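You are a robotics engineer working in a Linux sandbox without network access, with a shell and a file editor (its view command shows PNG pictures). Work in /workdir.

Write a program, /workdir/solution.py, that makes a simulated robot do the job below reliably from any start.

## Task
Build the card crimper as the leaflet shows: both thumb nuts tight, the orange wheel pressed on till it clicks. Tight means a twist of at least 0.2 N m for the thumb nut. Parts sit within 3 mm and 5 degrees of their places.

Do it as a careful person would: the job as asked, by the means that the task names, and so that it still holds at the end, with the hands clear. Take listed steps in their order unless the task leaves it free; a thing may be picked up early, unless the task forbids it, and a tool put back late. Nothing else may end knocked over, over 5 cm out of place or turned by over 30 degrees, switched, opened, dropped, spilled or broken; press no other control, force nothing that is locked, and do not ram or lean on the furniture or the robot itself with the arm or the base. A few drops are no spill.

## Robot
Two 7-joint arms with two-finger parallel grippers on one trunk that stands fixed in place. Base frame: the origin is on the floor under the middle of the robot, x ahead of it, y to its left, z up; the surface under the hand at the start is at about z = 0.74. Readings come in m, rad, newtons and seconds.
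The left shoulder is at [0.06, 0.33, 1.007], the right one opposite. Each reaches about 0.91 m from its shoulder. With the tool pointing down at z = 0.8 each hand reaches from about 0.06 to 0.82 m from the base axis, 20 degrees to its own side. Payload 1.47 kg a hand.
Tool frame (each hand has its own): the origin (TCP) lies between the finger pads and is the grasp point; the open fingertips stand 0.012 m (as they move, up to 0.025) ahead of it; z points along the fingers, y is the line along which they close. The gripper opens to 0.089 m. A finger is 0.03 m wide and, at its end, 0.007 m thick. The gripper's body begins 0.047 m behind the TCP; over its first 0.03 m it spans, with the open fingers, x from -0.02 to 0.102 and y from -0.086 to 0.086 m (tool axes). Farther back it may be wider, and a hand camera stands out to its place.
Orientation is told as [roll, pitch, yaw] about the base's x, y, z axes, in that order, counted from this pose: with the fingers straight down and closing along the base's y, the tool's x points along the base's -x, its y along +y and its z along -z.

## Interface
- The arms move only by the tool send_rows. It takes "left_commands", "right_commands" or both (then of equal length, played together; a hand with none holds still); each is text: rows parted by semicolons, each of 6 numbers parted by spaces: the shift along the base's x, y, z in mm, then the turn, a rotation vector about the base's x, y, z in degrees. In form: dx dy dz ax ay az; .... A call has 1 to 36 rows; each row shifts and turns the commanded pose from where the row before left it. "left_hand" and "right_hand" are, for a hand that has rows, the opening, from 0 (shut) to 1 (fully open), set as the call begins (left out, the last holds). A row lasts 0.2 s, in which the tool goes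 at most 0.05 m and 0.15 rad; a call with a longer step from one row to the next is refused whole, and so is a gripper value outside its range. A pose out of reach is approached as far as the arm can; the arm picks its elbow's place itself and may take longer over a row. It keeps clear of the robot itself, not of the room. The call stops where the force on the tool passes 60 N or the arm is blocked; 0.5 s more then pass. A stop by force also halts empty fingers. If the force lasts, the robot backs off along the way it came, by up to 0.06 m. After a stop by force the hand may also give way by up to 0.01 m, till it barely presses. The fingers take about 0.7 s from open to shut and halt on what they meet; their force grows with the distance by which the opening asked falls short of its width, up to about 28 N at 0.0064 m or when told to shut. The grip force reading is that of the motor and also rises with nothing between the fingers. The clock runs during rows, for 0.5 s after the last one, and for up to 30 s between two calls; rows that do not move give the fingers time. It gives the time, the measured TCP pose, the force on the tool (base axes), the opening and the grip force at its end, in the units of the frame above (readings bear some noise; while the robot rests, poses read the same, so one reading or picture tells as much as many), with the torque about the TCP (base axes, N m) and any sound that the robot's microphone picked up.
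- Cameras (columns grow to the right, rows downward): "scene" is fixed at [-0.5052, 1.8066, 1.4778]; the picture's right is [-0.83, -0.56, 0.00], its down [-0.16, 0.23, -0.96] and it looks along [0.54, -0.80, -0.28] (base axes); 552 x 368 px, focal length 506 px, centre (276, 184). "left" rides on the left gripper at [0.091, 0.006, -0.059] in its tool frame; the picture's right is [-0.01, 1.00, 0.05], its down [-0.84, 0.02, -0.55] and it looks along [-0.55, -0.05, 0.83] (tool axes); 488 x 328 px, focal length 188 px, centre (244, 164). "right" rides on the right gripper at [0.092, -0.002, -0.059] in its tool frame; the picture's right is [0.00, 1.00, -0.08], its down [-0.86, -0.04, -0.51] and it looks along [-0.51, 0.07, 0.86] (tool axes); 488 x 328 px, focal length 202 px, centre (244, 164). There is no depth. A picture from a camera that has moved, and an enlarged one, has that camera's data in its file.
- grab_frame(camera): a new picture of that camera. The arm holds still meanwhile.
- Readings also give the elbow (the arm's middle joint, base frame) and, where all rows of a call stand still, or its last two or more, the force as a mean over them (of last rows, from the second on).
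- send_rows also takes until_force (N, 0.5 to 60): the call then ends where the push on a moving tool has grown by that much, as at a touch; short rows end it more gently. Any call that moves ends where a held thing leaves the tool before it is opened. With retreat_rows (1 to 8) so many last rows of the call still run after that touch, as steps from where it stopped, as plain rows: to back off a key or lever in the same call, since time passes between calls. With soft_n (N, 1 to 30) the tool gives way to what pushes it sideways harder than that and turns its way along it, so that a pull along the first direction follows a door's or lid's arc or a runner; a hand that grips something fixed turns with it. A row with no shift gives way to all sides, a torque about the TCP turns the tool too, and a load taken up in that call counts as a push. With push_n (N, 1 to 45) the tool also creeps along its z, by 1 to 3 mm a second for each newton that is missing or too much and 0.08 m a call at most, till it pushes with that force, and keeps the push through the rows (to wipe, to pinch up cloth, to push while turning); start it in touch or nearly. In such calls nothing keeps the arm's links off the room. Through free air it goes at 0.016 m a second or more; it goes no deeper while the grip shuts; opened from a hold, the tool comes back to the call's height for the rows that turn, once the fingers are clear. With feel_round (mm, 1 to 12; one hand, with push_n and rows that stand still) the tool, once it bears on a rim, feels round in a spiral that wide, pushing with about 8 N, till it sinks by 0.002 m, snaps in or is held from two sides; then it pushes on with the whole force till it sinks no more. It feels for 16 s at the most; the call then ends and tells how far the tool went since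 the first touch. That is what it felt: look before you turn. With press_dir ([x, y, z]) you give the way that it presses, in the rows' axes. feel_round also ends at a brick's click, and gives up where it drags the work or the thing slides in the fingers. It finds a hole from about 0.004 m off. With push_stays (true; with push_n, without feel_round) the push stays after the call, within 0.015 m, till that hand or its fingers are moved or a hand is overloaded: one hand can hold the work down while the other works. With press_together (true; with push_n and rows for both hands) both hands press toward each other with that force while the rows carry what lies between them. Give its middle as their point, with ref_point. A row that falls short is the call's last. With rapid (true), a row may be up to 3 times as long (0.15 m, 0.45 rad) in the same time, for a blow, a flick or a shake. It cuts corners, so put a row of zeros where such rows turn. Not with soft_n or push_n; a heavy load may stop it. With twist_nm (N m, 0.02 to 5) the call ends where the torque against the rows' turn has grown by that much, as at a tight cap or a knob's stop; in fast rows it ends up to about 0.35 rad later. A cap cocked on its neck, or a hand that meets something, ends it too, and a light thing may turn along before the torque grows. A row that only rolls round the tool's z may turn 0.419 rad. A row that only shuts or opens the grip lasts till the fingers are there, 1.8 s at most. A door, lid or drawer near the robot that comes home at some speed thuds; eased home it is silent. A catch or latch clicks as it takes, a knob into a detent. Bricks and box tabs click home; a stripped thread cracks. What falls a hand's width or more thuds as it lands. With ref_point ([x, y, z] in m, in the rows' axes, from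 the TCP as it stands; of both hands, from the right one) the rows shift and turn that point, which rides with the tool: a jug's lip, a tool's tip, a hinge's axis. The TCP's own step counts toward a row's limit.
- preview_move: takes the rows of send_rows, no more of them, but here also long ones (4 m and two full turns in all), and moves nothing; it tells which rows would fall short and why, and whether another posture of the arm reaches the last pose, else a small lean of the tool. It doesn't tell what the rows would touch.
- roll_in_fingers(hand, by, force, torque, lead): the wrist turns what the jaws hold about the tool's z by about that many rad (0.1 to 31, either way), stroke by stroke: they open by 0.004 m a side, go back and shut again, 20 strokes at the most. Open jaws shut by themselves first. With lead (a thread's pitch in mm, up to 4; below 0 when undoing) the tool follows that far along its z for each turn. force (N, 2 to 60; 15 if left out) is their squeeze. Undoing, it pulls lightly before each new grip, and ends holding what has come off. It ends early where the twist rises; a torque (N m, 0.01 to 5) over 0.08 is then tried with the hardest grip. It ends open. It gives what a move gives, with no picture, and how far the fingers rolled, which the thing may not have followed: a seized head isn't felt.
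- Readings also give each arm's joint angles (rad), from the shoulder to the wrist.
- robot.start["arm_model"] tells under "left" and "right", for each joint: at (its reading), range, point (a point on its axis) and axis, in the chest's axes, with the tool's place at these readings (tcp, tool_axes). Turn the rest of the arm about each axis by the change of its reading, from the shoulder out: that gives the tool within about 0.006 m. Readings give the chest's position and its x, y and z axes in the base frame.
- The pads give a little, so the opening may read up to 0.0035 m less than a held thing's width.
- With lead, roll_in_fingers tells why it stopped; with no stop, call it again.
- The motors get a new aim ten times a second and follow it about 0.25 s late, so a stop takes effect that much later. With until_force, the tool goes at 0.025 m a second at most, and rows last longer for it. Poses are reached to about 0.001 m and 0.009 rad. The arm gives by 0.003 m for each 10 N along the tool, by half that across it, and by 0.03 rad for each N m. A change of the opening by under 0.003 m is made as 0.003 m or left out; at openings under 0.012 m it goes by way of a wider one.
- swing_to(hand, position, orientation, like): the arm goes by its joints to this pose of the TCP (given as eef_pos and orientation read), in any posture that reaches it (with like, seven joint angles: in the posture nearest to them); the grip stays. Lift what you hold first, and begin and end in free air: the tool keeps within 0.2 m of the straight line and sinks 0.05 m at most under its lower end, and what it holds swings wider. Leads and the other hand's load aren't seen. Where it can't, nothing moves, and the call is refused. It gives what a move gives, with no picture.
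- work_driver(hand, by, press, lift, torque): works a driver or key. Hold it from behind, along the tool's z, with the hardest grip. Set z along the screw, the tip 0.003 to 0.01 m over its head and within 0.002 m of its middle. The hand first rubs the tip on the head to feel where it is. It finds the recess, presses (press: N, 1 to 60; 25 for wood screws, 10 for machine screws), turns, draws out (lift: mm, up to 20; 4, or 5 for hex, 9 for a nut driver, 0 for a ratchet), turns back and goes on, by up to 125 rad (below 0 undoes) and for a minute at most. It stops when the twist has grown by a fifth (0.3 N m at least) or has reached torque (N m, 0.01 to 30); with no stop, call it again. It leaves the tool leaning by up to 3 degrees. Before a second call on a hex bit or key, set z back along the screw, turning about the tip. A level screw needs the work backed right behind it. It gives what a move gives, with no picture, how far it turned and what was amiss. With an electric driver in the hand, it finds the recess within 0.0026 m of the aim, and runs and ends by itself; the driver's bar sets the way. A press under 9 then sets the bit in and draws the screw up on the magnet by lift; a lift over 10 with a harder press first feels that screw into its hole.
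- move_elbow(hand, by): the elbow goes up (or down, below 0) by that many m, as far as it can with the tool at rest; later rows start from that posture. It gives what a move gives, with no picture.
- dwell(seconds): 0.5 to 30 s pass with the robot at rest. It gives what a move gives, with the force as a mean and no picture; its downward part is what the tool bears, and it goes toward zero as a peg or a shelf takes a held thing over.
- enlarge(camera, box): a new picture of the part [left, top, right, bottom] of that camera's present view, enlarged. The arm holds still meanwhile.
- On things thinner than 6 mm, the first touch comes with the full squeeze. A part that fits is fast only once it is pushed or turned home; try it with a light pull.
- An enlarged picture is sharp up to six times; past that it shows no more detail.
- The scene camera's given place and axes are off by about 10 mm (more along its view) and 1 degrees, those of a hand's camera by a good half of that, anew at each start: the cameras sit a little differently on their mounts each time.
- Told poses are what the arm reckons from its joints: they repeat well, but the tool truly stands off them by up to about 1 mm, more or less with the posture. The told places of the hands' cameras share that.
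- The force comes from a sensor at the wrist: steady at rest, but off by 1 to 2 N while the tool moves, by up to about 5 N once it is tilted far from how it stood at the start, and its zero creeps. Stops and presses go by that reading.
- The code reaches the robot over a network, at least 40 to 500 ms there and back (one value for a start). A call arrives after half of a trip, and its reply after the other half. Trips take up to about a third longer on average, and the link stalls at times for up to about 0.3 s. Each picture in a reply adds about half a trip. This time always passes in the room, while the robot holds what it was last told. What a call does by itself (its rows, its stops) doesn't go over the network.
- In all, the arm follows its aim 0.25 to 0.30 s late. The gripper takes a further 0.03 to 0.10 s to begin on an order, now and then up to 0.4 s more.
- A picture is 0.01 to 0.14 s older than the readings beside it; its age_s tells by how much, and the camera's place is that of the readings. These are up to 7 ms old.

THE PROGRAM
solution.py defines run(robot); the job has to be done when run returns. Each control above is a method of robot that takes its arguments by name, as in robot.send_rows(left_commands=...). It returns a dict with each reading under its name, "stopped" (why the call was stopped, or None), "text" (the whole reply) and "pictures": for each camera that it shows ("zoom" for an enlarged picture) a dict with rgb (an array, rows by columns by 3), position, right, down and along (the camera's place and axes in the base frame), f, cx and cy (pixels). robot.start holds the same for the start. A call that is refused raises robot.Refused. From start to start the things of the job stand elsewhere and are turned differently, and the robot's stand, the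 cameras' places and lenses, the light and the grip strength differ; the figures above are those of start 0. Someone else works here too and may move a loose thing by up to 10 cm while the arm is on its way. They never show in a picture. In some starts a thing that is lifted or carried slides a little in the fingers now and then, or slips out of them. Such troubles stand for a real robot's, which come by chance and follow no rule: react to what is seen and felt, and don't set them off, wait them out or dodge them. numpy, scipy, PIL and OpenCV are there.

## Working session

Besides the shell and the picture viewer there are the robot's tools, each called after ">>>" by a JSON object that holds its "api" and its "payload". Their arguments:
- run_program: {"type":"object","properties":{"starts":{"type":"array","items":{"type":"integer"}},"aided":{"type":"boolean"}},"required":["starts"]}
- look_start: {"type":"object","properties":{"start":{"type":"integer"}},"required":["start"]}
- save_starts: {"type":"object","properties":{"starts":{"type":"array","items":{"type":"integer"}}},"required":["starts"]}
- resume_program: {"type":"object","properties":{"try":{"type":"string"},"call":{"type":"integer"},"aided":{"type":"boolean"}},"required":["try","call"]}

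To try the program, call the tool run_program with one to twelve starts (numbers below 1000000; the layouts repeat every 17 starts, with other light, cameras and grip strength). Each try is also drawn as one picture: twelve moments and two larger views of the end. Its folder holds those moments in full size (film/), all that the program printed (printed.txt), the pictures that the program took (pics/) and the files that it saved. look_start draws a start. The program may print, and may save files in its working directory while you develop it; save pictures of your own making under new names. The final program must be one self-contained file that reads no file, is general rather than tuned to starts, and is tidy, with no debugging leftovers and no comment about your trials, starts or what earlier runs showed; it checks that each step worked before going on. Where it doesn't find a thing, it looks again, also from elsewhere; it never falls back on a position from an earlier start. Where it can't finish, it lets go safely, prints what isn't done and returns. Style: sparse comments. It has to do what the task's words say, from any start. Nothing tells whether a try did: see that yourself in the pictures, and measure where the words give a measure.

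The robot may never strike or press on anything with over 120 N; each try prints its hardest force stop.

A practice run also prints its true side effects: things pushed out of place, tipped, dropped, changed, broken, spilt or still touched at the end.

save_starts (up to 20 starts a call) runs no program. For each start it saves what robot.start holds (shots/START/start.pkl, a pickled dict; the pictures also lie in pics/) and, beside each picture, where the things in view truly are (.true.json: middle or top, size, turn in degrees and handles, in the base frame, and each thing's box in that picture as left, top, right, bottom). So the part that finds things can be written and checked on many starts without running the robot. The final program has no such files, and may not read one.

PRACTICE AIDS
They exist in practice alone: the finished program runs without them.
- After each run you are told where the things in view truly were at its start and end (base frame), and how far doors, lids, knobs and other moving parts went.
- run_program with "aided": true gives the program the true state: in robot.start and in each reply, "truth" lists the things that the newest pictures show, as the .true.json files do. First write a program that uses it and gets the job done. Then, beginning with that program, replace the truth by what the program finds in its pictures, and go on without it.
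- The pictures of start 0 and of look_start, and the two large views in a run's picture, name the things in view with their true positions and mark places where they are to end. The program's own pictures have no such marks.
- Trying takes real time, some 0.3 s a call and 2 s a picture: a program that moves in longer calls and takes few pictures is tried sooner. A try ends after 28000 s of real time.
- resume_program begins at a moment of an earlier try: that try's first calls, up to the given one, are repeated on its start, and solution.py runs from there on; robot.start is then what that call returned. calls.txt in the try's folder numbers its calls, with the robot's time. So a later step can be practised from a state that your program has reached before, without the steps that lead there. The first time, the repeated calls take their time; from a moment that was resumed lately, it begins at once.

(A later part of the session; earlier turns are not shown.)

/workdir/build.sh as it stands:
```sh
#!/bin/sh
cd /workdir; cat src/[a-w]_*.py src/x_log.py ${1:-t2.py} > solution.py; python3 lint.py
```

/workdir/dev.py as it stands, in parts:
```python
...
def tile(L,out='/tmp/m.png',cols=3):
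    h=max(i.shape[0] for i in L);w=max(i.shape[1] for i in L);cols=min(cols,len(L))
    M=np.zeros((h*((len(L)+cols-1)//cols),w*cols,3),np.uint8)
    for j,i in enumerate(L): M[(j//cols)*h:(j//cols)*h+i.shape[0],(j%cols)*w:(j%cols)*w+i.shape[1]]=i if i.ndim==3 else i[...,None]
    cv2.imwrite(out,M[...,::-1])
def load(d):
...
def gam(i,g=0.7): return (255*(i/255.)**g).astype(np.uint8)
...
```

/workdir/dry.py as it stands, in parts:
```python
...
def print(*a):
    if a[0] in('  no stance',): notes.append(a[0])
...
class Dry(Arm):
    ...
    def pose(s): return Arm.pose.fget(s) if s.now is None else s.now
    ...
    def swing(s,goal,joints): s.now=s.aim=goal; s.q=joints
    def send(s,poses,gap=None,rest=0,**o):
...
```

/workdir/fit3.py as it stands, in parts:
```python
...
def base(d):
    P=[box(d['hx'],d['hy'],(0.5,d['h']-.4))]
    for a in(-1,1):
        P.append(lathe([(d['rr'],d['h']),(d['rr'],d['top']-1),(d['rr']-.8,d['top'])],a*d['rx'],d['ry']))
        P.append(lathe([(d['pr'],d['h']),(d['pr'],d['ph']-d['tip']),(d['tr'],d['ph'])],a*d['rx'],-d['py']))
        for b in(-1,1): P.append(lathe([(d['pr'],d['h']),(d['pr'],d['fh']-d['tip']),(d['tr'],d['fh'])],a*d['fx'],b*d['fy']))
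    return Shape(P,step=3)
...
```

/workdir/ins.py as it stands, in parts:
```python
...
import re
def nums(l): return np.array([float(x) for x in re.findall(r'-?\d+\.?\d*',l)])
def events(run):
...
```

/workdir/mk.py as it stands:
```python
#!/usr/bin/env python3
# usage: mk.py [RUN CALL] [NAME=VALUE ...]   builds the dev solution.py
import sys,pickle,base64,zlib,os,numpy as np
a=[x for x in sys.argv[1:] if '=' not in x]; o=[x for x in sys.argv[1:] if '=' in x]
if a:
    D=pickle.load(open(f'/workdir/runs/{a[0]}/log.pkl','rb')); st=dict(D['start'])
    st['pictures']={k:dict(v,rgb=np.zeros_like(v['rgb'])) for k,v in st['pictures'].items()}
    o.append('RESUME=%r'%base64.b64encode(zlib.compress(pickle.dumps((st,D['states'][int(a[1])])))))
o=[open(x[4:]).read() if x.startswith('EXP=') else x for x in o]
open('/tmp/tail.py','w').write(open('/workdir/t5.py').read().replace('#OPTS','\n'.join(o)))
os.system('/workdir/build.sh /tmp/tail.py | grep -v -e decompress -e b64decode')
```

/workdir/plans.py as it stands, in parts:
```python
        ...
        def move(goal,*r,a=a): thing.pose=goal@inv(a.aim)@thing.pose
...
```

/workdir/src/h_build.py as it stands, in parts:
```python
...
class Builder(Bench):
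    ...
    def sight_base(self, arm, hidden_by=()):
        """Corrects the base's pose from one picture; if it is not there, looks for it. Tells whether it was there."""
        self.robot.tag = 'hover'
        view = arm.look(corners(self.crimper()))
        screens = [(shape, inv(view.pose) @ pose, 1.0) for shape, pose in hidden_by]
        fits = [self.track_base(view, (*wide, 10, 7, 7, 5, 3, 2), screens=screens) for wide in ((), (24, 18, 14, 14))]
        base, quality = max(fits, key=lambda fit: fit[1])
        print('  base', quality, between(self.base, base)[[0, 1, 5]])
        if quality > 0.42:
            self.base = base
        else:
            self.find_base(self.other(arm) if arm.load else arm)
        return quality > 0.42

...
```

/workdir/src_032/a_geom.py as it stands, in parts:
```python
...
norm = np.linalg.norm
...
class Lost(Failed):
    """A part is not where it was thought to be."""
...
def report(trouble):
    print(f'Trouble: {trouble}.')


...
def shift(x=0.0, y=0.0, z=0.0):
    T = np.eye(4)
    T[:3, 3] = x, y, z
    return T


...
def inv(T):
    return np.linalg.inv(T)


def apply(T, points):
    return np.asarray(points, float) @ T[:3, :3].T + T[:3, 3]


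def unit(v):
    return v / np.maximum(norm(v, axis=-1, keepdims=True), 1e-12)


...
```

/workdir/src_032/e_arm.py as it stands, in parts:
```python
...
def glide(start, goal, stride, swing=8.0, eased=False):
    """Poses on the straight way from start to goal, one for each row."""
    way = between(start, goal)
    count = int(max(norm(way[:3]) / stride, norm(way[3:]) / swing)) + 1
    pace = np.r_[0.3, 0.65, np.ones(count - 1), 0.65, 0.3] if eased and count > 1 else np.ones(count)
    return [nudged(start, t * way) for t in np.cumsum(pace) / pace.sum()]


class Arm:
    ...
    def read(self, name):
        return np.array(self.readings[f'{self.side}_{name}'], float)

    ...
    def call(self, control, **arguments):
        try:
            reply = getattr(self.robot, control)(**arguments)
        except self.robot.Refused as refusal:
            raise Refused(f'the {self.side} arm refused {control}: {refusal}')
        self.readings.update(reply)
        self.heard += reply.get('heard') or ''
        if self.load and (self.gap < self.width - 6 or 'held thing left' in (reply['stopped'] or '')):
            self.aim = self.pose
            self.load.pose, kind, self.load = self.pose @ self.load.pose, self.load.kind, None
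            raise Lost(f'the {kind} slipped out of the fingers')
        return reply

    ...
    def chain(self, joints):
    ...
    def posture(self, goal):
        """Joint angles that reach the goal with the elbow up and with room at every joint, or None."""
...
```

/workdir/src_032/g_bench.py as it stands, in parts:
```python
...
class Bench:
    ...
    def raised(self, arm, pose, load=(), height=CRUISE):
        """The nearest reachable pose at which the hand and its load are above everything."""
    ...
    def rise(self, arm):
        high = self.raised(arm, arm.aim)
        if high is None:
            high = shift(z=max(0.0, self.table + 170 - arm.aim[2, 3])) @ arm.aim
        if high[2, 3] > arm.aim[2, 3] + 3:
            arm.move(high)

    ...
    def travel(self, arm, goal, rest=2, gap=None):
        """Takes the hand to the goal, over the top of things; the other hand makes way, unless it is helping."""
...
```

```bash
cd /workdir && cat > near.py <<'E'
# near misses in the logs of dev runs: near.py 035 [036 ...]
import sys,glob,re,collections,numpy as np
low=collections.defaultdict(list)
for r in sys.argv[1:]:
  for f in sorted(glob.glob(f'/workdir/runs/{r}_*/log.txt')):
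    s=f[-11:-8]; step=''; notes=[]
    for l in open(f):
        w=l.split()
        if not w: continue
        if w[0]=='STEP': step=' '.join(w[1:-3]); 
        num=[float(x) for x in re.findall(r'-?\d+\.?\d*',l)]
        if w[0] in('pick','held','base','located'): low[w[0]].append((num[0],s,step))
        if w[0]=='located' and num[0]>.42: low['side'].append((-round(np.hypot(*num[1:3]),1),s,step)); low['along'].append((-num[3],s,step) if step!='nut' else (0,s,step)); low['tilt'].append((-num[4],s,step))
        if w[0]=='calib': low['calib'].append((min(num[5:7]),s,''))
        if w[0]=='find_base': low['find'].append((num[-1],s,step))
        if w[0] in('Trouble:','miss','REFUSAL','shove','Traceback','no'): notes.append(l.strip().replace('Trouble: the ','').replace(' out of the fingers','')[:70])
    if notes: print(s,notes)
for k,v in low.items(): print(k,' '.join(f'{abs(a)}/{b}/{c}' for a,b,c in sorted(v)[:7]))
E
python near.py 035; grep -E "EXP" -A8 runs/035_start268/log.txt | cut -c1-150 | head -12
```

```text
262 ['cheek slipped.']
263 ['block slipped.']
268 ['no stance', 'no stance']
269 ['wheel is not where it was.']
270 ['no stance', 'no stance']
271 ['block is not where it was.', 'feed table slipped.']
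272 ['nut is not where it was.']
273 ['no stance', 'no stance']
274 ['block slipped.', 'block slipped.', 'no stance', 'no stance']
277 ['no stance', 'no stance']
calib 0.66/277/ 0.67/263/ 0.67/271/ 0.67/277/ 0.68/268/ 0.69/269/ 0.7/270/
find 0.81/264/ 0.81/268/ 0.81/270/ 0.82/262/ 0.82/263/ 0.85/271/ 0.86/269/
pick 0.0/271/block 0.0/271/block 0.0/271/block 0.0/272/nut 0.0/272/nut 0.0/272/nut 0.02/263/block
held 4.0/270/nut 3.4/262/nut 3.4/270/nut 3.0/268/nut 3.0/273/nut 2.9/271/nut 2.9/277/nut
base 0.6/271/block 0.61/269/block 0.62/271/block 0.63/270/nut 0.64/271/block 0.65/262/block 0.65/262/top bar
located 0.52/269/cheek 0.55/277/feed table 0.57/270/cheek 0.57/274/cheek 0.6/263/cheek 0.6/264/block 0.6/264/cheek
side 1.4/264/block 1.3/262/wheel 1.1/264/red roller 1.1/277/cheek 1.0/264/wheel 1.0/269/block 1.0/273/drive roller
along 1.53/264/drive roller 1.26/271/drive roller 1.13/262/drive roller 0.87/268/drive roller 0.81/274/wheel 0.61/277/drive roller 0.24/272/red roller
tilt 1.37/269/block 1.36/262/block 1.14/273/block 1.07/264/block 1.07/273/block 0.99/269/block 0.94/270/block
EXP no stance
  no stance
  turn 30.0
  base 0.73 [-0.04 -0.55 -0.98]
  turn 4.08
  base 0.66 [ 0.42  0.91 -0.05]
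  located 0.8 [ 0.44 -0.45  6.41] 0.69
  lowered 0.04
  holding right 20.0 157.49 [-4.2 -1.  12.3] [ 0.49  0.98  0.04 -0.01  0.09 -0.  ]
--
EXP no stance
  no stance
```

```bash
cd /workdir && sed -i "s/if w\[0\] in('pick','held','base','located'):/if w[0] in('pick','held','base','located') and w[1]!='down' and num[0]>0.15:/" near.py; ls exp*.py; grep -h "^LOST\|^TROUBLE Lost.*slipped" runs/0{24,25,26,27,28,29,32,35}*/log.txt | grep "^LOST" | sed 's/LOST the //; s/slipped out of the fingers//' | sort | awk '{printf "%s; ", $0}' | sed -E 's/\.[0-9]* */ /g; s/  +/ /g'
```

```text
exp1.py
exp2.py
exp3.py
block [ 568 -220 893 ]; block [ 736 -436 772 ]; block [ 736 -436 821 ]; block [599 -98 770 ]; block [624 -71 942 ]; cheek [ 422 -102 932 ]; cheek [406 -43 902 ]; cheek [453 -13 877 ]; cheek [457 48 827 ]; cheek [480 -1 940 ]; cheek [482 38 934 ]; cheek [534 124 946 ]; cheek [692 340 926 ]; cheek [731 211 909 ]; cheek [733 330 879 ]; cheek [735 297 922 ]; cheek [736 317 902 ]; drive roller [ 694 -192 841 ]; drive roller [531 -33 907 ]; feed table [403 417 907 ]; feed table [473 -44 907 ]; feed table [572 145 902 ]; feed table [587 208 866 ]; feed table [587 209 903 ]; feed table [594 368 897 ]; feed table [642 349 888 ]; feed table [688 114 918 ]; feed table [729 203 850 ]; red roller [ 663 -294 780 ]; top bar [381 22 894 ]; top bar [414 -29 893 ]; top bar [442 -9 887 ]; top bar [511 225 885 ]; top bar [545 129 885 ]; top bar [562 303 864 ]; top bar [608 260 795 ]; wheel [ 500 -166 896 ]; wheel [ 595 -364 880 ]; 
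```

```bash
cd /workdir && cp -r src src_035 && cat > exp4.py <<'E'
def experiment(b):
    rng=np.random.default_rng(int(b.robot.start['pictures']['left']['rgb'].sum())%100000+SALT); real=b.line_up; done=set()
    P={'cheek':.25,'drive roller':.7,'red roller':.7,'block':.35,'feed table':.35,'top bar':.5,'nut':.6,'wheel':.9}
    def line_up(arm,place,height):
        if len(b.built) not in done:
            done.add(len(b.built)); u,mode,t=rng.random(),rng.choice(['rise','mid','mid','hover']),rng.uniform(.1,.9)
            if u<P[arm.load.kind]:
                goal=b.base@place@shift(z=height)@inv(arm.load.pose); rows=[]
                if mode=='rise': arm.move(shift(z=100*t)@arm.aim)
                elif mode=='hover': b.travel(arm,goal)
                else:
                    b.rise(arm); over=b.raised(arm,goal); q=arm.posture(over)
                    mid=b.raised(arm,arm.chain(arm.joints+t*(q-arm.joints))[0])
                    if mid is not None: b.swing(arm,mid)
                    d=(over-arm.aim)[:3,3]*[1,1,0]; rows=glide(arm.aim,shift(*unit(d)*min(norm(d),60))@arm.aim,31)
                print('EXP drop',arm.load.kind,mode,apply(arm.aim,arm.load.middle))
                arm.send(rows,gap=arm.width+8,rest=4)
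                arm.aim=arm.pose; arm.load.pose,kind,arm.load=arm.pose@arm.load.pose,arm.load.kind,None
                raise Lost(f'the {kind} slipped out of the fingers')
        return real(arm,place,height)
    b.line_up=line_up; b.tighten=lambda *a:None
E
./mk.py SALT=0 EXP=exp4.py
```

```text
(no output)
```

>>> {"api": "run_program", "payload": {"starts": [275,276,278,279,280,281,282,283,284,285,286]}}

```text
start 275: the program ran to its end; ended at 1261 s after 612 calls; force stops 0; side effects: none; picture: runs/036_start275/film.png
truly, at the start (base frame, m): crimper base middle [0.599, -0.08, 0.798], turned -21.0 degrees; slotted cheek middle [0.682, 0.23, 0.79], turned 115.0 degrees; bearing block middle [0.511, -0.303, 0.759], turned -159.0 degrees; feed table middle [0.689, 0.07, 0.764], turned 99.0 degrees; slotted cheek middle [0.673, 0.169, 0.79], turned 144.0 degrees; bearing block middle [0.736, -0.437, 0.75], turned 102.0 degrees; feed table middle [0.587, 0.209, 0.767], turned -88.0 degrees; long drive roller middle [0.724, -0.298, 0.767], turned 26.0 degrees; red roller middle [0.661, -0.32, 0.767], turned -154.0 degrees; top bar middle [0.509, 0.222, 0.763], turned 75.0 degrees; thumb nut middle [0.593, -0.343, 0.756], turned 86.0 degrees; thumb nut middle [0.634, -0.223, 0.756], turned -91.0 degrees; hand wheel middle [0.634, -0.422, 0.76], turned -119.0 degrees; peg board middle [0.599, 0.187, 0.748], turned -103.0 degrees; roller board middle [0.644, -0.328, 0.754], turned -64.0 degrees
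truly, at the end (base frame, m): crimper base middle [0.403, -0.073, 0.798], turned -79.0 degrees; slotted cheek middle [0.413, -0.128, 0.793], turned 101.0 degrees; feed table middle [0.456, -0.062, 0.771], turned 101.0 degrees; slotted cheek middle [0.392, -0.018, 0.793], turned 101.0 degrees; feed table middle [0.35, -0.083, 0.771], turned -79.0 degrees; long drive roller middle [0.404, -0.08, 0.778], turned -169.0 degrees; red roller middle [0.403, -0.073, 0.805], turned -169.0 degrees; top bar middle [0.414, -0.071, 0.839], turned -80.0 degrees; thumb nut middle [0.414, -0.014, 0.857], turned 71.0 degrees; thumb nut middle [0.435, -0.123, 0.857], turned -140.0 degrees; hand wheel middle [0.418, -0.151, 0.778], turned -169.0 degrees; peg board middle [0.599, 0.187, 0.748], turned -103.0 degrees; roller board middle [0.643, -0.329, 0.754], turned -64.0 degrees; green tea towel middle [0.634, -0.599, 0.758], its own corners [[0.523, -0.646, 0.749], [0.596, -0.559, 0.739], [0.707, -0.572, 0.739], [0.697, -0.729, 0.739]], 31% lying open
DONE 612 1261.2

start 276: the program ran to its end; ended at 1501 s after 687 calls; force stops 0; side effects: crimp bridge was dropped, not set down; crimp block1 was dropped, not set down; crimp drive was dropped, not set down; picture: runs/036_start276/film.png
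truly, at the start (base frame, m): crimper base middle [0.591, -0.012, 0.798], turned -96.0 degrees; slotted cheek middle [0.761, 0.319, 0.79], turned -95.0 degrees; bearing block middle [0.738, -0.184, 0.757], turned 87.0 degrees; feed table middle [0.68, 0.172, 0.766], turned 151.0 degrees; slotted cheek middle [0.757, 0.237, 0.79], turned -131.0 degrees; bearing block middle [0.667, -0.196, 0.757], turned -25.0 degrees; feed table middle [0.817, 0.384, 0.752], turned -180.0 degrees; long drive roller middle [0.784, -0.292, 0.766], turned 0.0 degrees; red roller middle [0.715, -0.283, 0.766], turned 180.0 degrees; top bar middle [0.581, 0.256, 0.762], turned -126.0 degrees; thumb nut middle [0.579, -0.177, 0.754], turned -62.0 degrees; thumb nut middle [0.639, -0.303, 0.754], turned -80.0 degrees; hand wheel middle [0.654, -0.374, 0.758], turned 17.0 degrees; peg board middle [0.68, 0.251, 0.747], turned -101.0 degrees; green tea towel middle [0.64, -0.528, 0.755], its own corners [[0.527, -0.571, 0.747], [0.603, -0.487, 0.736], [0.714, -0.503, 0.736], [0.698, -0.66, 0.737]], 31% lying open
truly, at the end (base frame, m): crimper base middle [0.398, -0.026, 0.798], turned -82.0 degrees; slotted cheek middle [0.406, -0.084, 0.793], turned 98.0 degrees; bearing block middle [0.39, 0.031, 0.824], turned 98.0 degrees; feed table middle [0.342, -0.034, 0.77], turned 98.0 degrees; slotted cheek middle [0.39, 0.031, 0.793], turned 98.0 degrees; bearing block middle [0.406, -0.085, 0.824], turned -82.0 degrees; feed table middle [0.454, -0.019, 0.77], turned 98.0 degrees; long drive roller middle [0.399, -0.035, 0.778], turned -172.0 degrees; red roller middle [0.398, -0.026, 0.805], turned -172.0 degrees; top bar middle [0.409, -0.025, 0.842], turned -82.0 degrees; thumb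 nut middle [0.413, 0.035, 0.861], turned -95.0 degrees; thumb nut middle [0.429, -0.081, 0.861], turned -22.0 degrees; hand wheel middle [0.409, -0.109, 0.778], turned 8.0 degrees; green tea towel middle [0.64, -0.528, 0.755], its own corners [[0.527, -0.571, 0.747], [0.603, -0.487, 0.736], [0.714, -0.503, 0.736], [0.698, -0.66, 0.737]], 31% lying open
DONE 687 1500.7

start 278: the program ran to its end; ended at 1357 s after 700 calls; force stops 0; side effects: crimp bridge was dropped, not set down; crimp drive was dropped, not set down; crimp press was dropped, not set down; crimp block1 was dropped, not set down; picture: runs/036_start278/film.png
truly, at the start (base frame, m): crimper base middle [0.52, -0.042, 0.788], turned -87.0 degrees; slotted cheek middle [0.629, 0.319, 0.781], turned 129.0 degrees; bearing block middle [0.549, -0.183, 0.743], turned 20.0 degrees; feed table middle [0.633, 0.124, 0.755], turned 144.0 degrees; slotted cheek middle [0.631, 0.241, 0.781], turned -165.0 degrees; bearing block middle [0.501, -0.352, 0.743], turned 89.0 degrees; feed table middle [0.566, 0.284, 0.76], turned 105.0 degrees; long drive roller middle [0.727, -0.284, 0.759], turned 15.0 degrees; red roller middle [0.664, -0.293, 0.759], turned -165.0 degrees; top bar middle [0.472, 0.237, 0.755], turned 120.0 degrees; thumb nut middle [0.578, -0.231, 0.748], turned 105.0 degrees; thumb nut middle [0.526, -0.234, 0.748], turned -49.0 degrees; hand wheel middle [0.603, -0.371, 0.752], turned 19.0 degrees; roller board middle [0.646, -0.298, 0.746], turned -75.0 degrees; peg board middle [0.566, 0.256, 0.741], turned -85.0 degrees
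truly, at the end (base frame, m): crimper base middle [0.389, -0.023, 0.788], turned -77.0 degrees; slotted cheek middle [0.377, 0.028, 0.784], turned 103.0 degrees; bearing block middle [0.377, 0.029, 0.812], turned -77.0 degrees; feed table middle [0.439, -0.012, 0.763], turned 103.0 degrees; slotted cheek middle [0.401, -0.075, 0.784], turned 103.0 degrees; bearing block middle [0.401, -0.076, 0.812], turned 103.0 degrees; feed table middle [0.339, -0.035, 0.763], turned 103.0 degrees; long drive roller middle [0.391, -0.031, 0.77], turned -167.0 degrees; red roller middle [0.389, -0.023, 0.795], turned -167.0 degrees; top bar middle [0.399, -0.021, 0.828], turned 103.0 degrees; thumb nut middle [0.398, 0.033, 0.846], turned 133.0 degrees; thumb nut middle [0.422, -0.07, 0.846], turned -107.0 degrees; hand wheel middle [0.406, -0.097, 0.77], turned -167.0 degrees; peg board middle [0.566, 0.256, 0.741], turned -85.0 degrees; green tea towel middle [0.606, -0.548, 0.751], its own corners [[0.497, -0.599, 0.742], [0.567, -0.51, 0.732], [0.678, -0.518, 0.732], [0.673, -0.676, 0.733]], 31% lying open; roller board middle [0.647, -0.298, 0.746], turned -76.0 degrees
DONE 700 1356.5

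start 279: the program ran to its end; ended at 1245 s after 618 calls; force stops 0; side effects: none; picture: runs/036_start279/film.png
truly, at the start (base frame, m): crimper base middle [0.618, -0.045, 0.8], turned -100.0 degrees; slotted cheek middle [0.744, 0.28, 0.792], turned 179.0 degrees; bearing block middle [0.731, -0.225, 0.763], turned -46.0 degrees; feed table middle [0.674, 0.078, 0.763], turned 1.0 degrees; slotted cheek middle [0.751, 0.214, 0.792], turned -37.0 degrees; bearing block middle [0.528, -0.379, 0.753], turned -89.0 degrees; feed table middle [0.649, 0.28, 0.771], turned -78.0 degrees; long drive roller middle [0.747, -0.329, 0.771], turned 8.0 degrees; red roller middle [0.685, -0.331, 0.771], turned -172.0 degrees; top bar middle [0.603, 0.207, 0.767], turned 114.0 degrees; thumb nut middle [0.543, -0.229, 0.752], turned -85.0 degrees; thumb nut middle [0.68, -0.45, 0.752], turned 99.0 degrees; hand wheel middle [0.636, -0.406, 0.764], turned -137.0 degrees; green tea towel middle [0.652, -0.583, 0.764], its own corners [[0.542, -0.634, 0.755], [0.613, -0.545, 0.744], [0.724, -0.554, 0.744], [0.719, -0.712, 0.745]], 31% lying open
truly, at the end (base frame, m): crimper base middle [0.434, -0.061, 0.8], turned -85.0 degrees; slotted cheek middle [0.429, -0.009, 0.795], turned -85.0 degrees; bearing block middle [0.429, -0.009, 0.823], turned -84.0 degrees; feed table middle [0.485, -0.057, 0.774], turned -85.0 degrees; slotted cheek middle [0.439, -0.114, 0.795], turned -85.0 degrees; bearing block middle [0.439, -0.114, 0.823], turned 95.0 degrees; feed table middle [0.384, -0.066, 0.774], turned -85.0 degrees; long drive roller middle [0.435, -0.068, 0.782], turned 6.0 degrees; red roller middle [0.434, -0.061, 0.806], turned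 6.0 degrees; top bar middle [0.445, -0.06, 0.839], turned -84.0 degrees; thumb nut middle [0.45, -0.007, 0.855], turned 49.0 degrees; thumb nut middle [0.46, -0.112, 0.855], turned 134.0 degrees; hand wheel middle [0.442, -0.135, 0.782], turned 5.0 degrees
DONE 618 1244.6

start 280: the program ran to its end; ended at 1332 s after 665 calls; force stops 0; side effects: none; picture: runs/036_start280/film.png
truly, at the start (base frame, m): crimper base middle [0.691, -0.098, 0.795], turned -178.0 degrees; slotted cheek middle [0.722, 0.279, 0.787], turned -152.0 degrees; bearing block middle [0.686, -0.227, 0.746], turned 155.0 degrees; feed table middle [0.614, 0.145, 0.766], turned -142.0 degrees; slotted cheek middle [0.711, 0.199, 0.787], turned 118.0 degrees; bearing block middle [0.745, -0.479, 0.746], turned -27.0 degrees; feed table middle [0.609, 0.261, 0.766], turned -110.0 degrees; long drive roller middle [0.828, -0.321, 0.765], turned 20.0 degrees; red roller middle [0.765, -0.336, 0.765], turned -160.0 degrees; top bar middle [0.537, 0.239, 0.761], turned 71.0 degrees; thumb nut middle [0.634, -0.285, 0.754], turned -75.0 degrees; thumb nut middle [0.648, -0.355, 0.754], turned -125.0 degrees; hand wheel middle [0.704, -0.421, 0.758], turned -106.0 degrees; peg board middle [0.643, 0.219, 0.747], turned -98.0 degrees
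truly, at the end (base frame, m): crimper base middle [0.467, -0.077, 0.795], turned -83.0 degrees; slotted cheek middle [0.474, -0.132, 0.79], turned -83.0 degrees; bearing block middle [0.461, -0.022, 0.82], turned -83.0 degrees; feed table middle [0.52, -0.071, 0.769], turned 97.0 degrees; slotted cheek middle [0.461, -0.022, 0.79], turned -83.0 degrees; bearing block middle [0.474, -0.131, 0.82], turned -83.0 degrees; feed table middle [0.414, -0.083, 0.769], turned -83.0 degrees; long drive roller middle [0.468, -0.084, 0.776], turned -173.0 degrees; red roller middle [0.467, -0.076, 0.802], turned 7.0 degrees; top bar middle [0.478, -0.076, 0.836], turned -83.0 degrees; thumb nut middle [0.482, -0.02, 0.855], turned 38.0 degrees; thumb nut middle [0.495, -0.129, 0.855], turned -3.0 degrees; hand wheel middle [0.477, -0.155, 0.776], turned -173.0 degrees; peg board middle [0.643, 0.219, 0.747], turned -98.0 degrees
DONE 665 1331.8

start 281: the program ran to its end; ended at 1343 s after 670 calls; force stops 0; side effects: none; picture: runs/036_start281/film.png
truly, at the start (base frame, m): crimper base middle [0.624, -0.108, 0.787], turned -101.0 degrees; slotted cheek middle [0.661, 0.226, 0.779], turned -117.0 degrees; bearing block middle [0.614, -0.393, 0.751], turned -86.0 degrees; feed table middle [0.656, 0.059, 0.755], turned 72.0 degrees; slotted cheek middle [0.664, 0.15, 0.779], turned 150.0 degrees; bearing block middle [0.787, -0.284, 0.742], turned 98.0 degrees; feed table middle [0.605, 0.173, 0.759], turned 113.0 degrees; long drive roller middle [0.732, -0.375, 0.758], turned 9.0 degrees; red roller middle [0.67, -0.377, 0.758], turned -171.0 degrees; top bar middle [0.517, 0.163, 0.755], turned 83.0 degrees; thumb nut middle [0.544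, -0.251, 0.739], turned 167.0 degrees; thumb nut middle [0.583, -0.479, 0.748], turned 178.0 degrees; hand wheel middle [0.69, -0.236, 0.743], turned -38.0 degrees; peg board middle [0.605, 0.159, 0.741], turned -81.0 degrees
truly, at the end (base frame, m): crimper base middle [0.429, -0.12, 0.787], turned -83.0 degrees; slotted cheek middle [0.423, -0.069, 0.782], turned 97.0 degrees; bearing block middle [0.424, -0.069, 0.81], turned -83.0 degrees; feed table middle [0.479, -0.114, 0.761], turned 97.0 degrees; slotted cheek middle [0.436, -0.172, 0.782], turned 97.0 degrees; bearing block middle [0.436, -0.172, 0.81], turned 97.0 degrees; feed table middle [0.38, -0.126, 0.761], turned 96.0 degrees; long drive roller middle [0.43, -0.128, 0.769], turned 7.0 degrees; red roller middle [0.43, -0.121, 0.793], turned -173.0 degrees; top bar middle [0.44, -0.119, 0.825], turned -83.0 degrees; thumb nut middle [0.444, -0.066, 0.843], turned -135.0 degrees; thumb nut middle [0.456, -0.169, 0.843], turned -155.0 degrees; hand wheel middle [0.438, -0.195, 0.769], turned 7.0 degrees; peg board middle [0.607, 0.159, 0.741], turned -80.0 degrees; roller board middle [0.652, -0.381, 0.746], turned -81.0 degrees
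DONE 670 1343.1

start 282: the program ran to its end; ended at 1281 s after 617 calls; force stops 0; side effects: none; picture: runs/036_start282/film.png
truly, at the start (base frame, m): crimper base middle [0.628, 0.0, 0.801], turned -121.0 degrees; slotted cheek middle [0.771, 0.319, 0.794], turned 7.0 degrees; bearing block middle [0.627, -0.345, 0.765], turned 111.0 degrees; feed table middle [0.757, 0.121, 0.769], turned -25.0 degrees; slotted cheek middle [0.762, 0.227, 0.794], turned 45.0 degrees; bearing block middle [0.556, -0.149, 0.757], turned -60.0 degrees; feed table middle [0.704, 0.287, 0.773], turned 83.0 degrees; long drive roller middle [0.731, -0.309, 0.773], turned -2.0 degrees; red roller middle [0.671, -0.299, 0.773], turned -2.0 degrees; top bar middle [0.608, 0.259, 0.769], turned 95.0 degrees; thumb nut middle [0.759, -0.179, 0.754], turned 114.0 degrees; thumb nut middle [0.503, -0.297, 0.754], turned -170.0 degrees; hand wheel middle [0.506, -0.359, 0.758], turned -95.0 degrees; roller board middle [0.653, -0.298, 0.761], turned -92.0 degrees; peg board middle [0.703, 0.251, 0.756], turned -89.0 degrees
truly, at the end (base frame, m): crimper base middle [0.436, -0.002, 0.801], turned -83.0 degrees; slotted cheek middle [0.442, -0.053, 0.796], turned -84.0 degrees; bearing block middle [0.442, -0.052, 0.824], turned 96.0 degrees; feed table middle [0.486, 0.004, 0.776], turned -83.0 degrees; slotted cheek middle [0.43, 0.049, 0.796], turned -83.0 degrees; bearing block middle [0.43, 0.05, 0.824], turned -83.0 degrees; feed table middle [0.387, -0.007, 0.776], turned -83.0 degrees; long drive roller middle [0.437, -0.008, 0.783], turned 7.0 degrees; red roller middle [0.436, -0.001, 0.807], turned 7.0 degrees; top bar middle [0.446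, 0.0, 0.839], turned -83.0 degrees; thumb nut middle [0.463, -0.05, 0.857], turned 112.0 degrees; thumb nut middle [0.451, 0.052, 0.857], turned -98.0 degrees; hand wheel middle [0.445, -0.074, 0.783], turned 6.0 degrees; green tea towel middle [0.573, -0.523, 0.766], its own corners [[0.457, -0.555, 0.757], [0.54, -0.479, 0.747], [0.649, -0.505, 0.747], [0.618, -0.66, 0.747]], 31% lying open; roller board middle [0.652, -0.298, 0.761], turned -92.0 degrees
DONE 617 1281.1

start 283: the program ran to its end; ended at 1547 s after 783 calls; force stops 0; side effects: crimp press was dropped, not set down; crimp drive was dropped, not set down; crimp block1 was dropped, not set down; picture: runs/036_start283/film.png
truly, at the start (base frame, m): crimper base middle [0.558, 0.002, 0.807], turned 32.0 degrees; slotted cheek middle [0.677, 0.358, 0.798], turned -5.0 degrees; bearing block middle [0.518, -0.256, 0.766], turned 61.0 degrees; feed table middle [0.695, 0.205, 0.775], turned 32.0 degrees; slotted cheek middle [0.676, 0.278, 0.798], turned 127.0 degrees; bearing block middle [0.487, -0.232, 0.766], turned 92.0 degrees; feed table middle [0.582, 0.335, 0.775], turned 76.0 degrees; long drive roller middle [0.681, -0.247, 0.774], turned 15.0 degrees; red roller middle [0.612, -0.257, 0.774], turned 15.0 degrees; top bar middle [0.494, 0.287, 0.77], turned -49.0 degrees; thumb nut middle [0.564, -0.364, 0.762], turned 29.0 degrees; thumb nut middle [0.699, -0.168, 0.762], turned 92.0 degrees; hand wheel middle [0.491, -0.358, 0.766], turned 31.0 degrees; roller board middle [0.592, -0.262, 0.76], turned -75.0 degrees; peg board middle [0.6, 0.28, 0.755], turned -83.0 degrees; crimper leaflet middle [0.873, -0.086, 0.876], turned -92.0 degrees
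truly, at the end (base frame, m): crimper base middle [0.392, 0.019, 0.807], turned -77.0 degrees; slotted cheek middle [0.406, -0.038, 0.801], turned -76.0 degrees; bearing block middle [0.378, 0.077, 0.833], turned -77.0 degrees; feed table middle [0.448, 0.033, 0.778], turned 104.0 degrees; slotted cheek middle [0.378, 0.077, 0.801], turned -77.0 degrees; bearing block middle [0.406, -0.038, 0.833], turned 104.0 degrees; feed table middle [0.337, 0.006, 0.778], turned 103.0 degrees; long drive roller middle [0.394, 0.011, 0.786], turned 14.0 degrees; red roller middle [0.392, 0.019, 0.814], turned 14.0 degrees; top bar middle [0.404, 0.023, 0.851], turned -77.0 degrees; thumb nut middle [0.429, -0.033, 0.87], turned 59.0 degrees; thumb nut middle [0.401, 0.082, 0.87], turned -5.0 degrees; hand wheel middle [0.412, -0.062, 0.786], turned -166.0 degrees; green tea towel middle [0.572, -0.518, 0.763], its own corners [[0.46, -0.563, 0.754], [0.535, -0.478, 0.744], [0.646, -0.493, 0.744], [0.631, -0.65, 0.745]], 31% lying open; peg board middle [0.6, 0.28, 0.755], turned -83.0 degrees; roller board middle [0.592, -0.262, 0.76], turned -75.0 degrees
DONE 781 1547.1

start 284: the program ran to its end; ended at 1289 s after 684 calls; force stops 0; side effects: none; picture: runs/036_start284/film.png
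truly, at the start (base frame, m): crimper base middle [0.528, 0.053, 0.789], turned -123.0 degrees; slotted cheek middle [0.681, 0.378, 0.781], turned 156.0 degrees; bearing block middle [0.811, -0.161, 0.743], turned -173.0 degrees; feed table middle [0.682, 0.231, 0.76], turned 53.0 degrees; slotted cheek middle [0.684, 0.304, 0.781], turned -53.0 degrees; bearing block middle [0.501, -0.219, 0.751], turned -151.0 degrees; feed table middle [0.594, 0.367, 0.76], turned -103.0 degrees; long drive roller middle [0.694, -0.193, 0.759], turned 8.0 degrees; red roller middle [0.63, -0.194, 0.759], turned -172.0 degrees; top bar middle [0.5, 0.328, 0.756], turned -110.0 degrees; thumb nut middle [0.624, -0.095, 0.748], turned 6.0 degrees; thumb nut middle [0.502, -0.086, 0.739], turned 93.0 degrees; hand wheel middle [0.536, -0.325, 0.747], turned -59.0 degrees; roller board middle [0.611, -0.197, 0.746], turned -82.0 degrees
truly, at the end (base frame, m): crimper base middle [0.383, 0.058, 0.789], turned -83.0 degrees; slotted cheek middle [0.376, 0.112, 0.784], turned 97.0 degrees; bearing block middle [0.389, 0.004, 0.813], turned 97.0 degrees; feed table middle [0.331, 0.052, 0.763], turned -83.0 degrees; slotted cheek middle [0.389, 0.004, 0.784], turned -83.0 degrees; bearing block middle [0.376, 0.111, 0.813], turned -83.0 degrees; feed table middle [0.435, 0.064, 0.763], turned -83.0 degrees; long drive roller middle [0.383, 0.049, 0.77], turned -173.0 degrees; red roller middle [0.382, 0.057, 0.796], turned -173.0 degrees; top bar middle [0.393, 0.059, 0.829], turned -83.0 degrees; thumb nut middle [0.411, 0.007, 0.847], turned 66.0 degrees; thumb nut middle [0.398, 0.114, 0.847], turned 82.0 degrees; hand wheel middle [0.392, -0.019, 0.77], turned -173.0 degrees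; green tea towel middle [0.602, -0.452, 0.751], its own corners [[0.492, -0.501, 0.742], [0.563, -0.413, 0.732], [0.675, -0.423, 0.732], [0.668, -0.58, 0.732]], 31% lying open; peg board middle [0.606, 0.31, 0.741], turned -91.0 degrees; roller board middle [0.611, -0.196, 0.746], turned -83.0 degrees
DONE 683 1289.4

start 285: the program ran to its end; ended at 1511 s after 786 calls; force stops 0; side effects: crimp knob on the floor; picture: runs/036_start285/film.png
truly, at the start (base frame, m): crimper base middle [0.603, -0.043, 0.808], turned -84.0 degrees; slotted cheek middle [0.734, 0.33, 0.8], turned -90.0 degrees; bearing block middle [0.758, -0.149, 0.768], turned 154.0 degrees; feed table middle [0.743, 0.17, 0.777], turned -147.0 degrees; slotted cheek middle [0.724, 0.234, 0.8], turned 172.0 degrees; bearing block middle [0.553, -0.368, 0.758], turned 29.0 degrees; feed table middle [0.643, 0.35, 0.777], turned 89.0 degrees; long drive roller middle [0.775, -0.255, 0.776], turned 11.0 degrees; red roller middle [0.705, -0.261, 0.776], turned -169.0 degrees; top bar middle [0.578, 0.264, 0.772], turned 95.0 degrees; thumb nut middle [0.564, -0.225, 0.764], turned 145.0 degrees; thumb nut middle [0.632, -0.249, 0.764], turned -133.0 degrees; hand wheel middle [0.699, -0.373, 0.768], turned 38.0 degrees; peg board middle [0.66, 0.265, 0.757], turned -89.0 degrees; green tea towel middle [0.651, -0.527, 0.766], its own corners [[0.54, -0.574, 0.757], [0.614, -0.487, 0.746], [0.725, -0.5, 0.746], [0.714, -0.658, 0.747]], 31% lying open
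truly, at the end (base frame, m): 
FAILED at 11 Failed('the wheel was not found')

start 286: the program ran to its end; ended at 1498 s after 721 calls; force stops 0; side effects: none; picture: runs/036_start286/film.png
truly, at the start (base frame, m): crimper base middle [0.592, -0.013, 0.8], turned -137.0 degrees; slotted cheek middle [0.715, 0.331, 0.793], turned 63.0 degrees; bearing block middle [0.541, -0.183, 0.765], turned -21.0 degrees; feed table middle [0.749, 0.097, 0.764], turned -64.0 degrees; slotted cheek middle [0.699, 0.244, 0.793], turned -146.0 degrees; bearing block middle [0.639, -0.143, 0.755], turned -166.0 degrees; feed table middle [0.643, 0.305, 0.772], turned -106.0 degrees; long drive roller middle [0.721, -0.281, 0.772], turned -3.0 degrees; red roller middle [0.662, -0.27, 0.772], turned 177.0 degrees; top bar middle [0.563, 0.303, 0.768], turned -108.0 degrees; thumb nut middle [0.72, -0.146, 0.753], turned -84.0 degrees; thumb nut middle [0.56, -0.299, 0.762], turned 46.0 degrees; hand wheel middle [0.585, -0.352, 0.765], turned -133.0 degrees; roller board middle [0.644, -0.269, 0.76], turned -93.0 degrees
truly, at the end (base frame, m): crimper base middle [0.399, -0.003, 0.8], turned -83.0 degrees; slotted cheek middle [0.406, -0.053, 0.795], turned -83.0 degrees; bearing block middle [0.393, 0.048, 0.823], turned -83.0 degrees; feed table middle [0.35, -0.008, 0.775], turned -83.0 degrees; slotted cheek middle [0.393, 0.048, 0.795], turned 97.0 degrees; bearing block middle [0.406, -0.053, 0.823], turned -83.0 degrees; feed table middle [0.448, 0.003, 0.775], turned 97.0 degrees; long drive roller middle [0.4, -0.009, 0.782], turned 7.0 degrees; red roller middle [0.4, -0.002, 0.806], turned -173.0 degrees; top bar middle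 [0.409, -0.001, 0.838], turned -82.0 degrees; thumb nut middle [0.426, -0.051, 0.856], turned -29.0 degrees; thumb nut middle [0.413, 0.051, 0.856], turned 127.0 degrees; hand wheel middle [0.409, -0.074, 0.782], turned 7.0 degrees; green tea towel middle [0.617, -0.513, 0.765], its own corners [[0.504, -0.554, 0.756], [0.581, -0.471, 0.746], [0.692, -0.489, 0.746], [0.673, -0.646, 0.747]], 31% lying open; peg board middle [0.637, 0.279, 0.755], turned -108.0 degrees; roller board middle [0.644, -0.269, 0.76], turned -93.0 degrees
DONE 721 1497.6
```

```bash
cd /workdir && export OMP_NUM_THREADS=1 OPENBLAS_NUM_THREADS=1 && python near.py 036 | sed "s/'[a-z ]* slipped\.'/s/g" | cut -c1-420; grep -c "EXP drop" runs/036*/log.txt | cut -c15-17,26- | tr '\n' ' '; cat > q7.py <<'E'
exec(open('/workdir/dev.py').read())
D,arms,V=load('036_start278'); N=sorted(D['states']); vs=[v for v in V if N[8]<v.n<N[9] and v.tag in('inspect','pick')]
tile([gam(v.rgb) for v in vs[:3]+vs[-3:]],cols=3)
E
python q7.py
```

```text
275 [s, s, s, 'block is not where it was.', s, s, s, s]
276 [s, 'drive roller is not at its place.', s, s, s, s, s, s]
278 [s, 'drive roller is not at its place.', s, s, s, 'top bar is not at its place.', s]
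279 [s, s, s, s, s]
280 [s, s, s, s, 'feed table is not at its place.', s, s, s]
281 [s, s, 'block is not at its place.', s, s, s, 'wheel is not at its place.']
282 [s, 'cheek is not at its place.', s, 'drive roller is not at its place.', s, 'red roller is not at its place.', s, s, s, s]
283 [s, s, 'red roller is not at its place.', s, s, s, 'block is not at its place.', 'REFUSAL swing_to it found no way there; nothing moved', s, 'REFUSAL swing_to it found no way there; nothing moved', s, s, 'wheel is not where it was.']
284 [s, s, s, 'nut is not where it was.', s, 'REFUSAL swing_to it found no way there; nothing moved']
285 ['cheek could not be lined up.', s, s, s, s, 'block is not at its place.', 'REFUSAL swing_to it found no way there; nothing moved', s, 'miss [ -1.6    0.4  -10.95  -0.01   0.4    0.39] 49.7 29.33', 'nut was not gripped.', s, s, 'Traceback (most recent call last):']
286 [s, s, 'block is not at its place.', s, s, 'miss [-0.03  0.76  0.08  0.16  0.04  0.28] 17.5 29.47', 'feed table was not gripped.', 'feed table is not where it was.', s, s]
calib 0.63/280/ 0.7/275/ 0.7/285/ 0.71/279/ 0.71/282/ 0.72/275/ 0.72/286/
find 0.81/285/ 0.83/278/ 0.83/279/ 0.83/280/ 0.85/286/ 0.86/276/ 0.86/281/
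pick 0.45/279/drive roller 0.55/283/drive roller 0.56/280/block 0.57/275/cheek 0.6/278/nut 0.6/280/cheek 0.6/285/drive roller
held 0.17/285/cheek 0.47/284/block 0.56/278/block 0.56/279/block 0.61/280/block 0.64/279/drive roller 0.67/279/red roller
base 0.58/280/feed table 0.6/275/wheel 0.6/280/feed table 0.61/275/wheel 0.62/281/wheel 0.63/276/nut 0.63/279/nut
located 0.16/286/block 0.16/286/block 0.2/282/cheek 0.32/282/cheek 0.35/282/cheek 0.51/280/cheek 0.52/282/cheek
side 1.4/280/red roller 1.3/275/red roller 1.2/281/red roller 1.1/285/block 1.0/276/drive roller 1.0/276/wheel 1.0/278/drive roller
along 1.02/281/wheel 0.94/284/drive roller 0.89/276/top bar 0.8/281/drive roller 0.72/279/drive roller 0.67/284/wheel 0.57/280/red roller
tilt 2.39/281/block 2.19/284/block 2.09/284/block 1.77/276/block 1.59/281/block 1.52/283/block 1.45/285/block
275:7 276:7 278:5 279:5 280:6 281:5 282:7 283:5 284:4 285:6 286:4 
```

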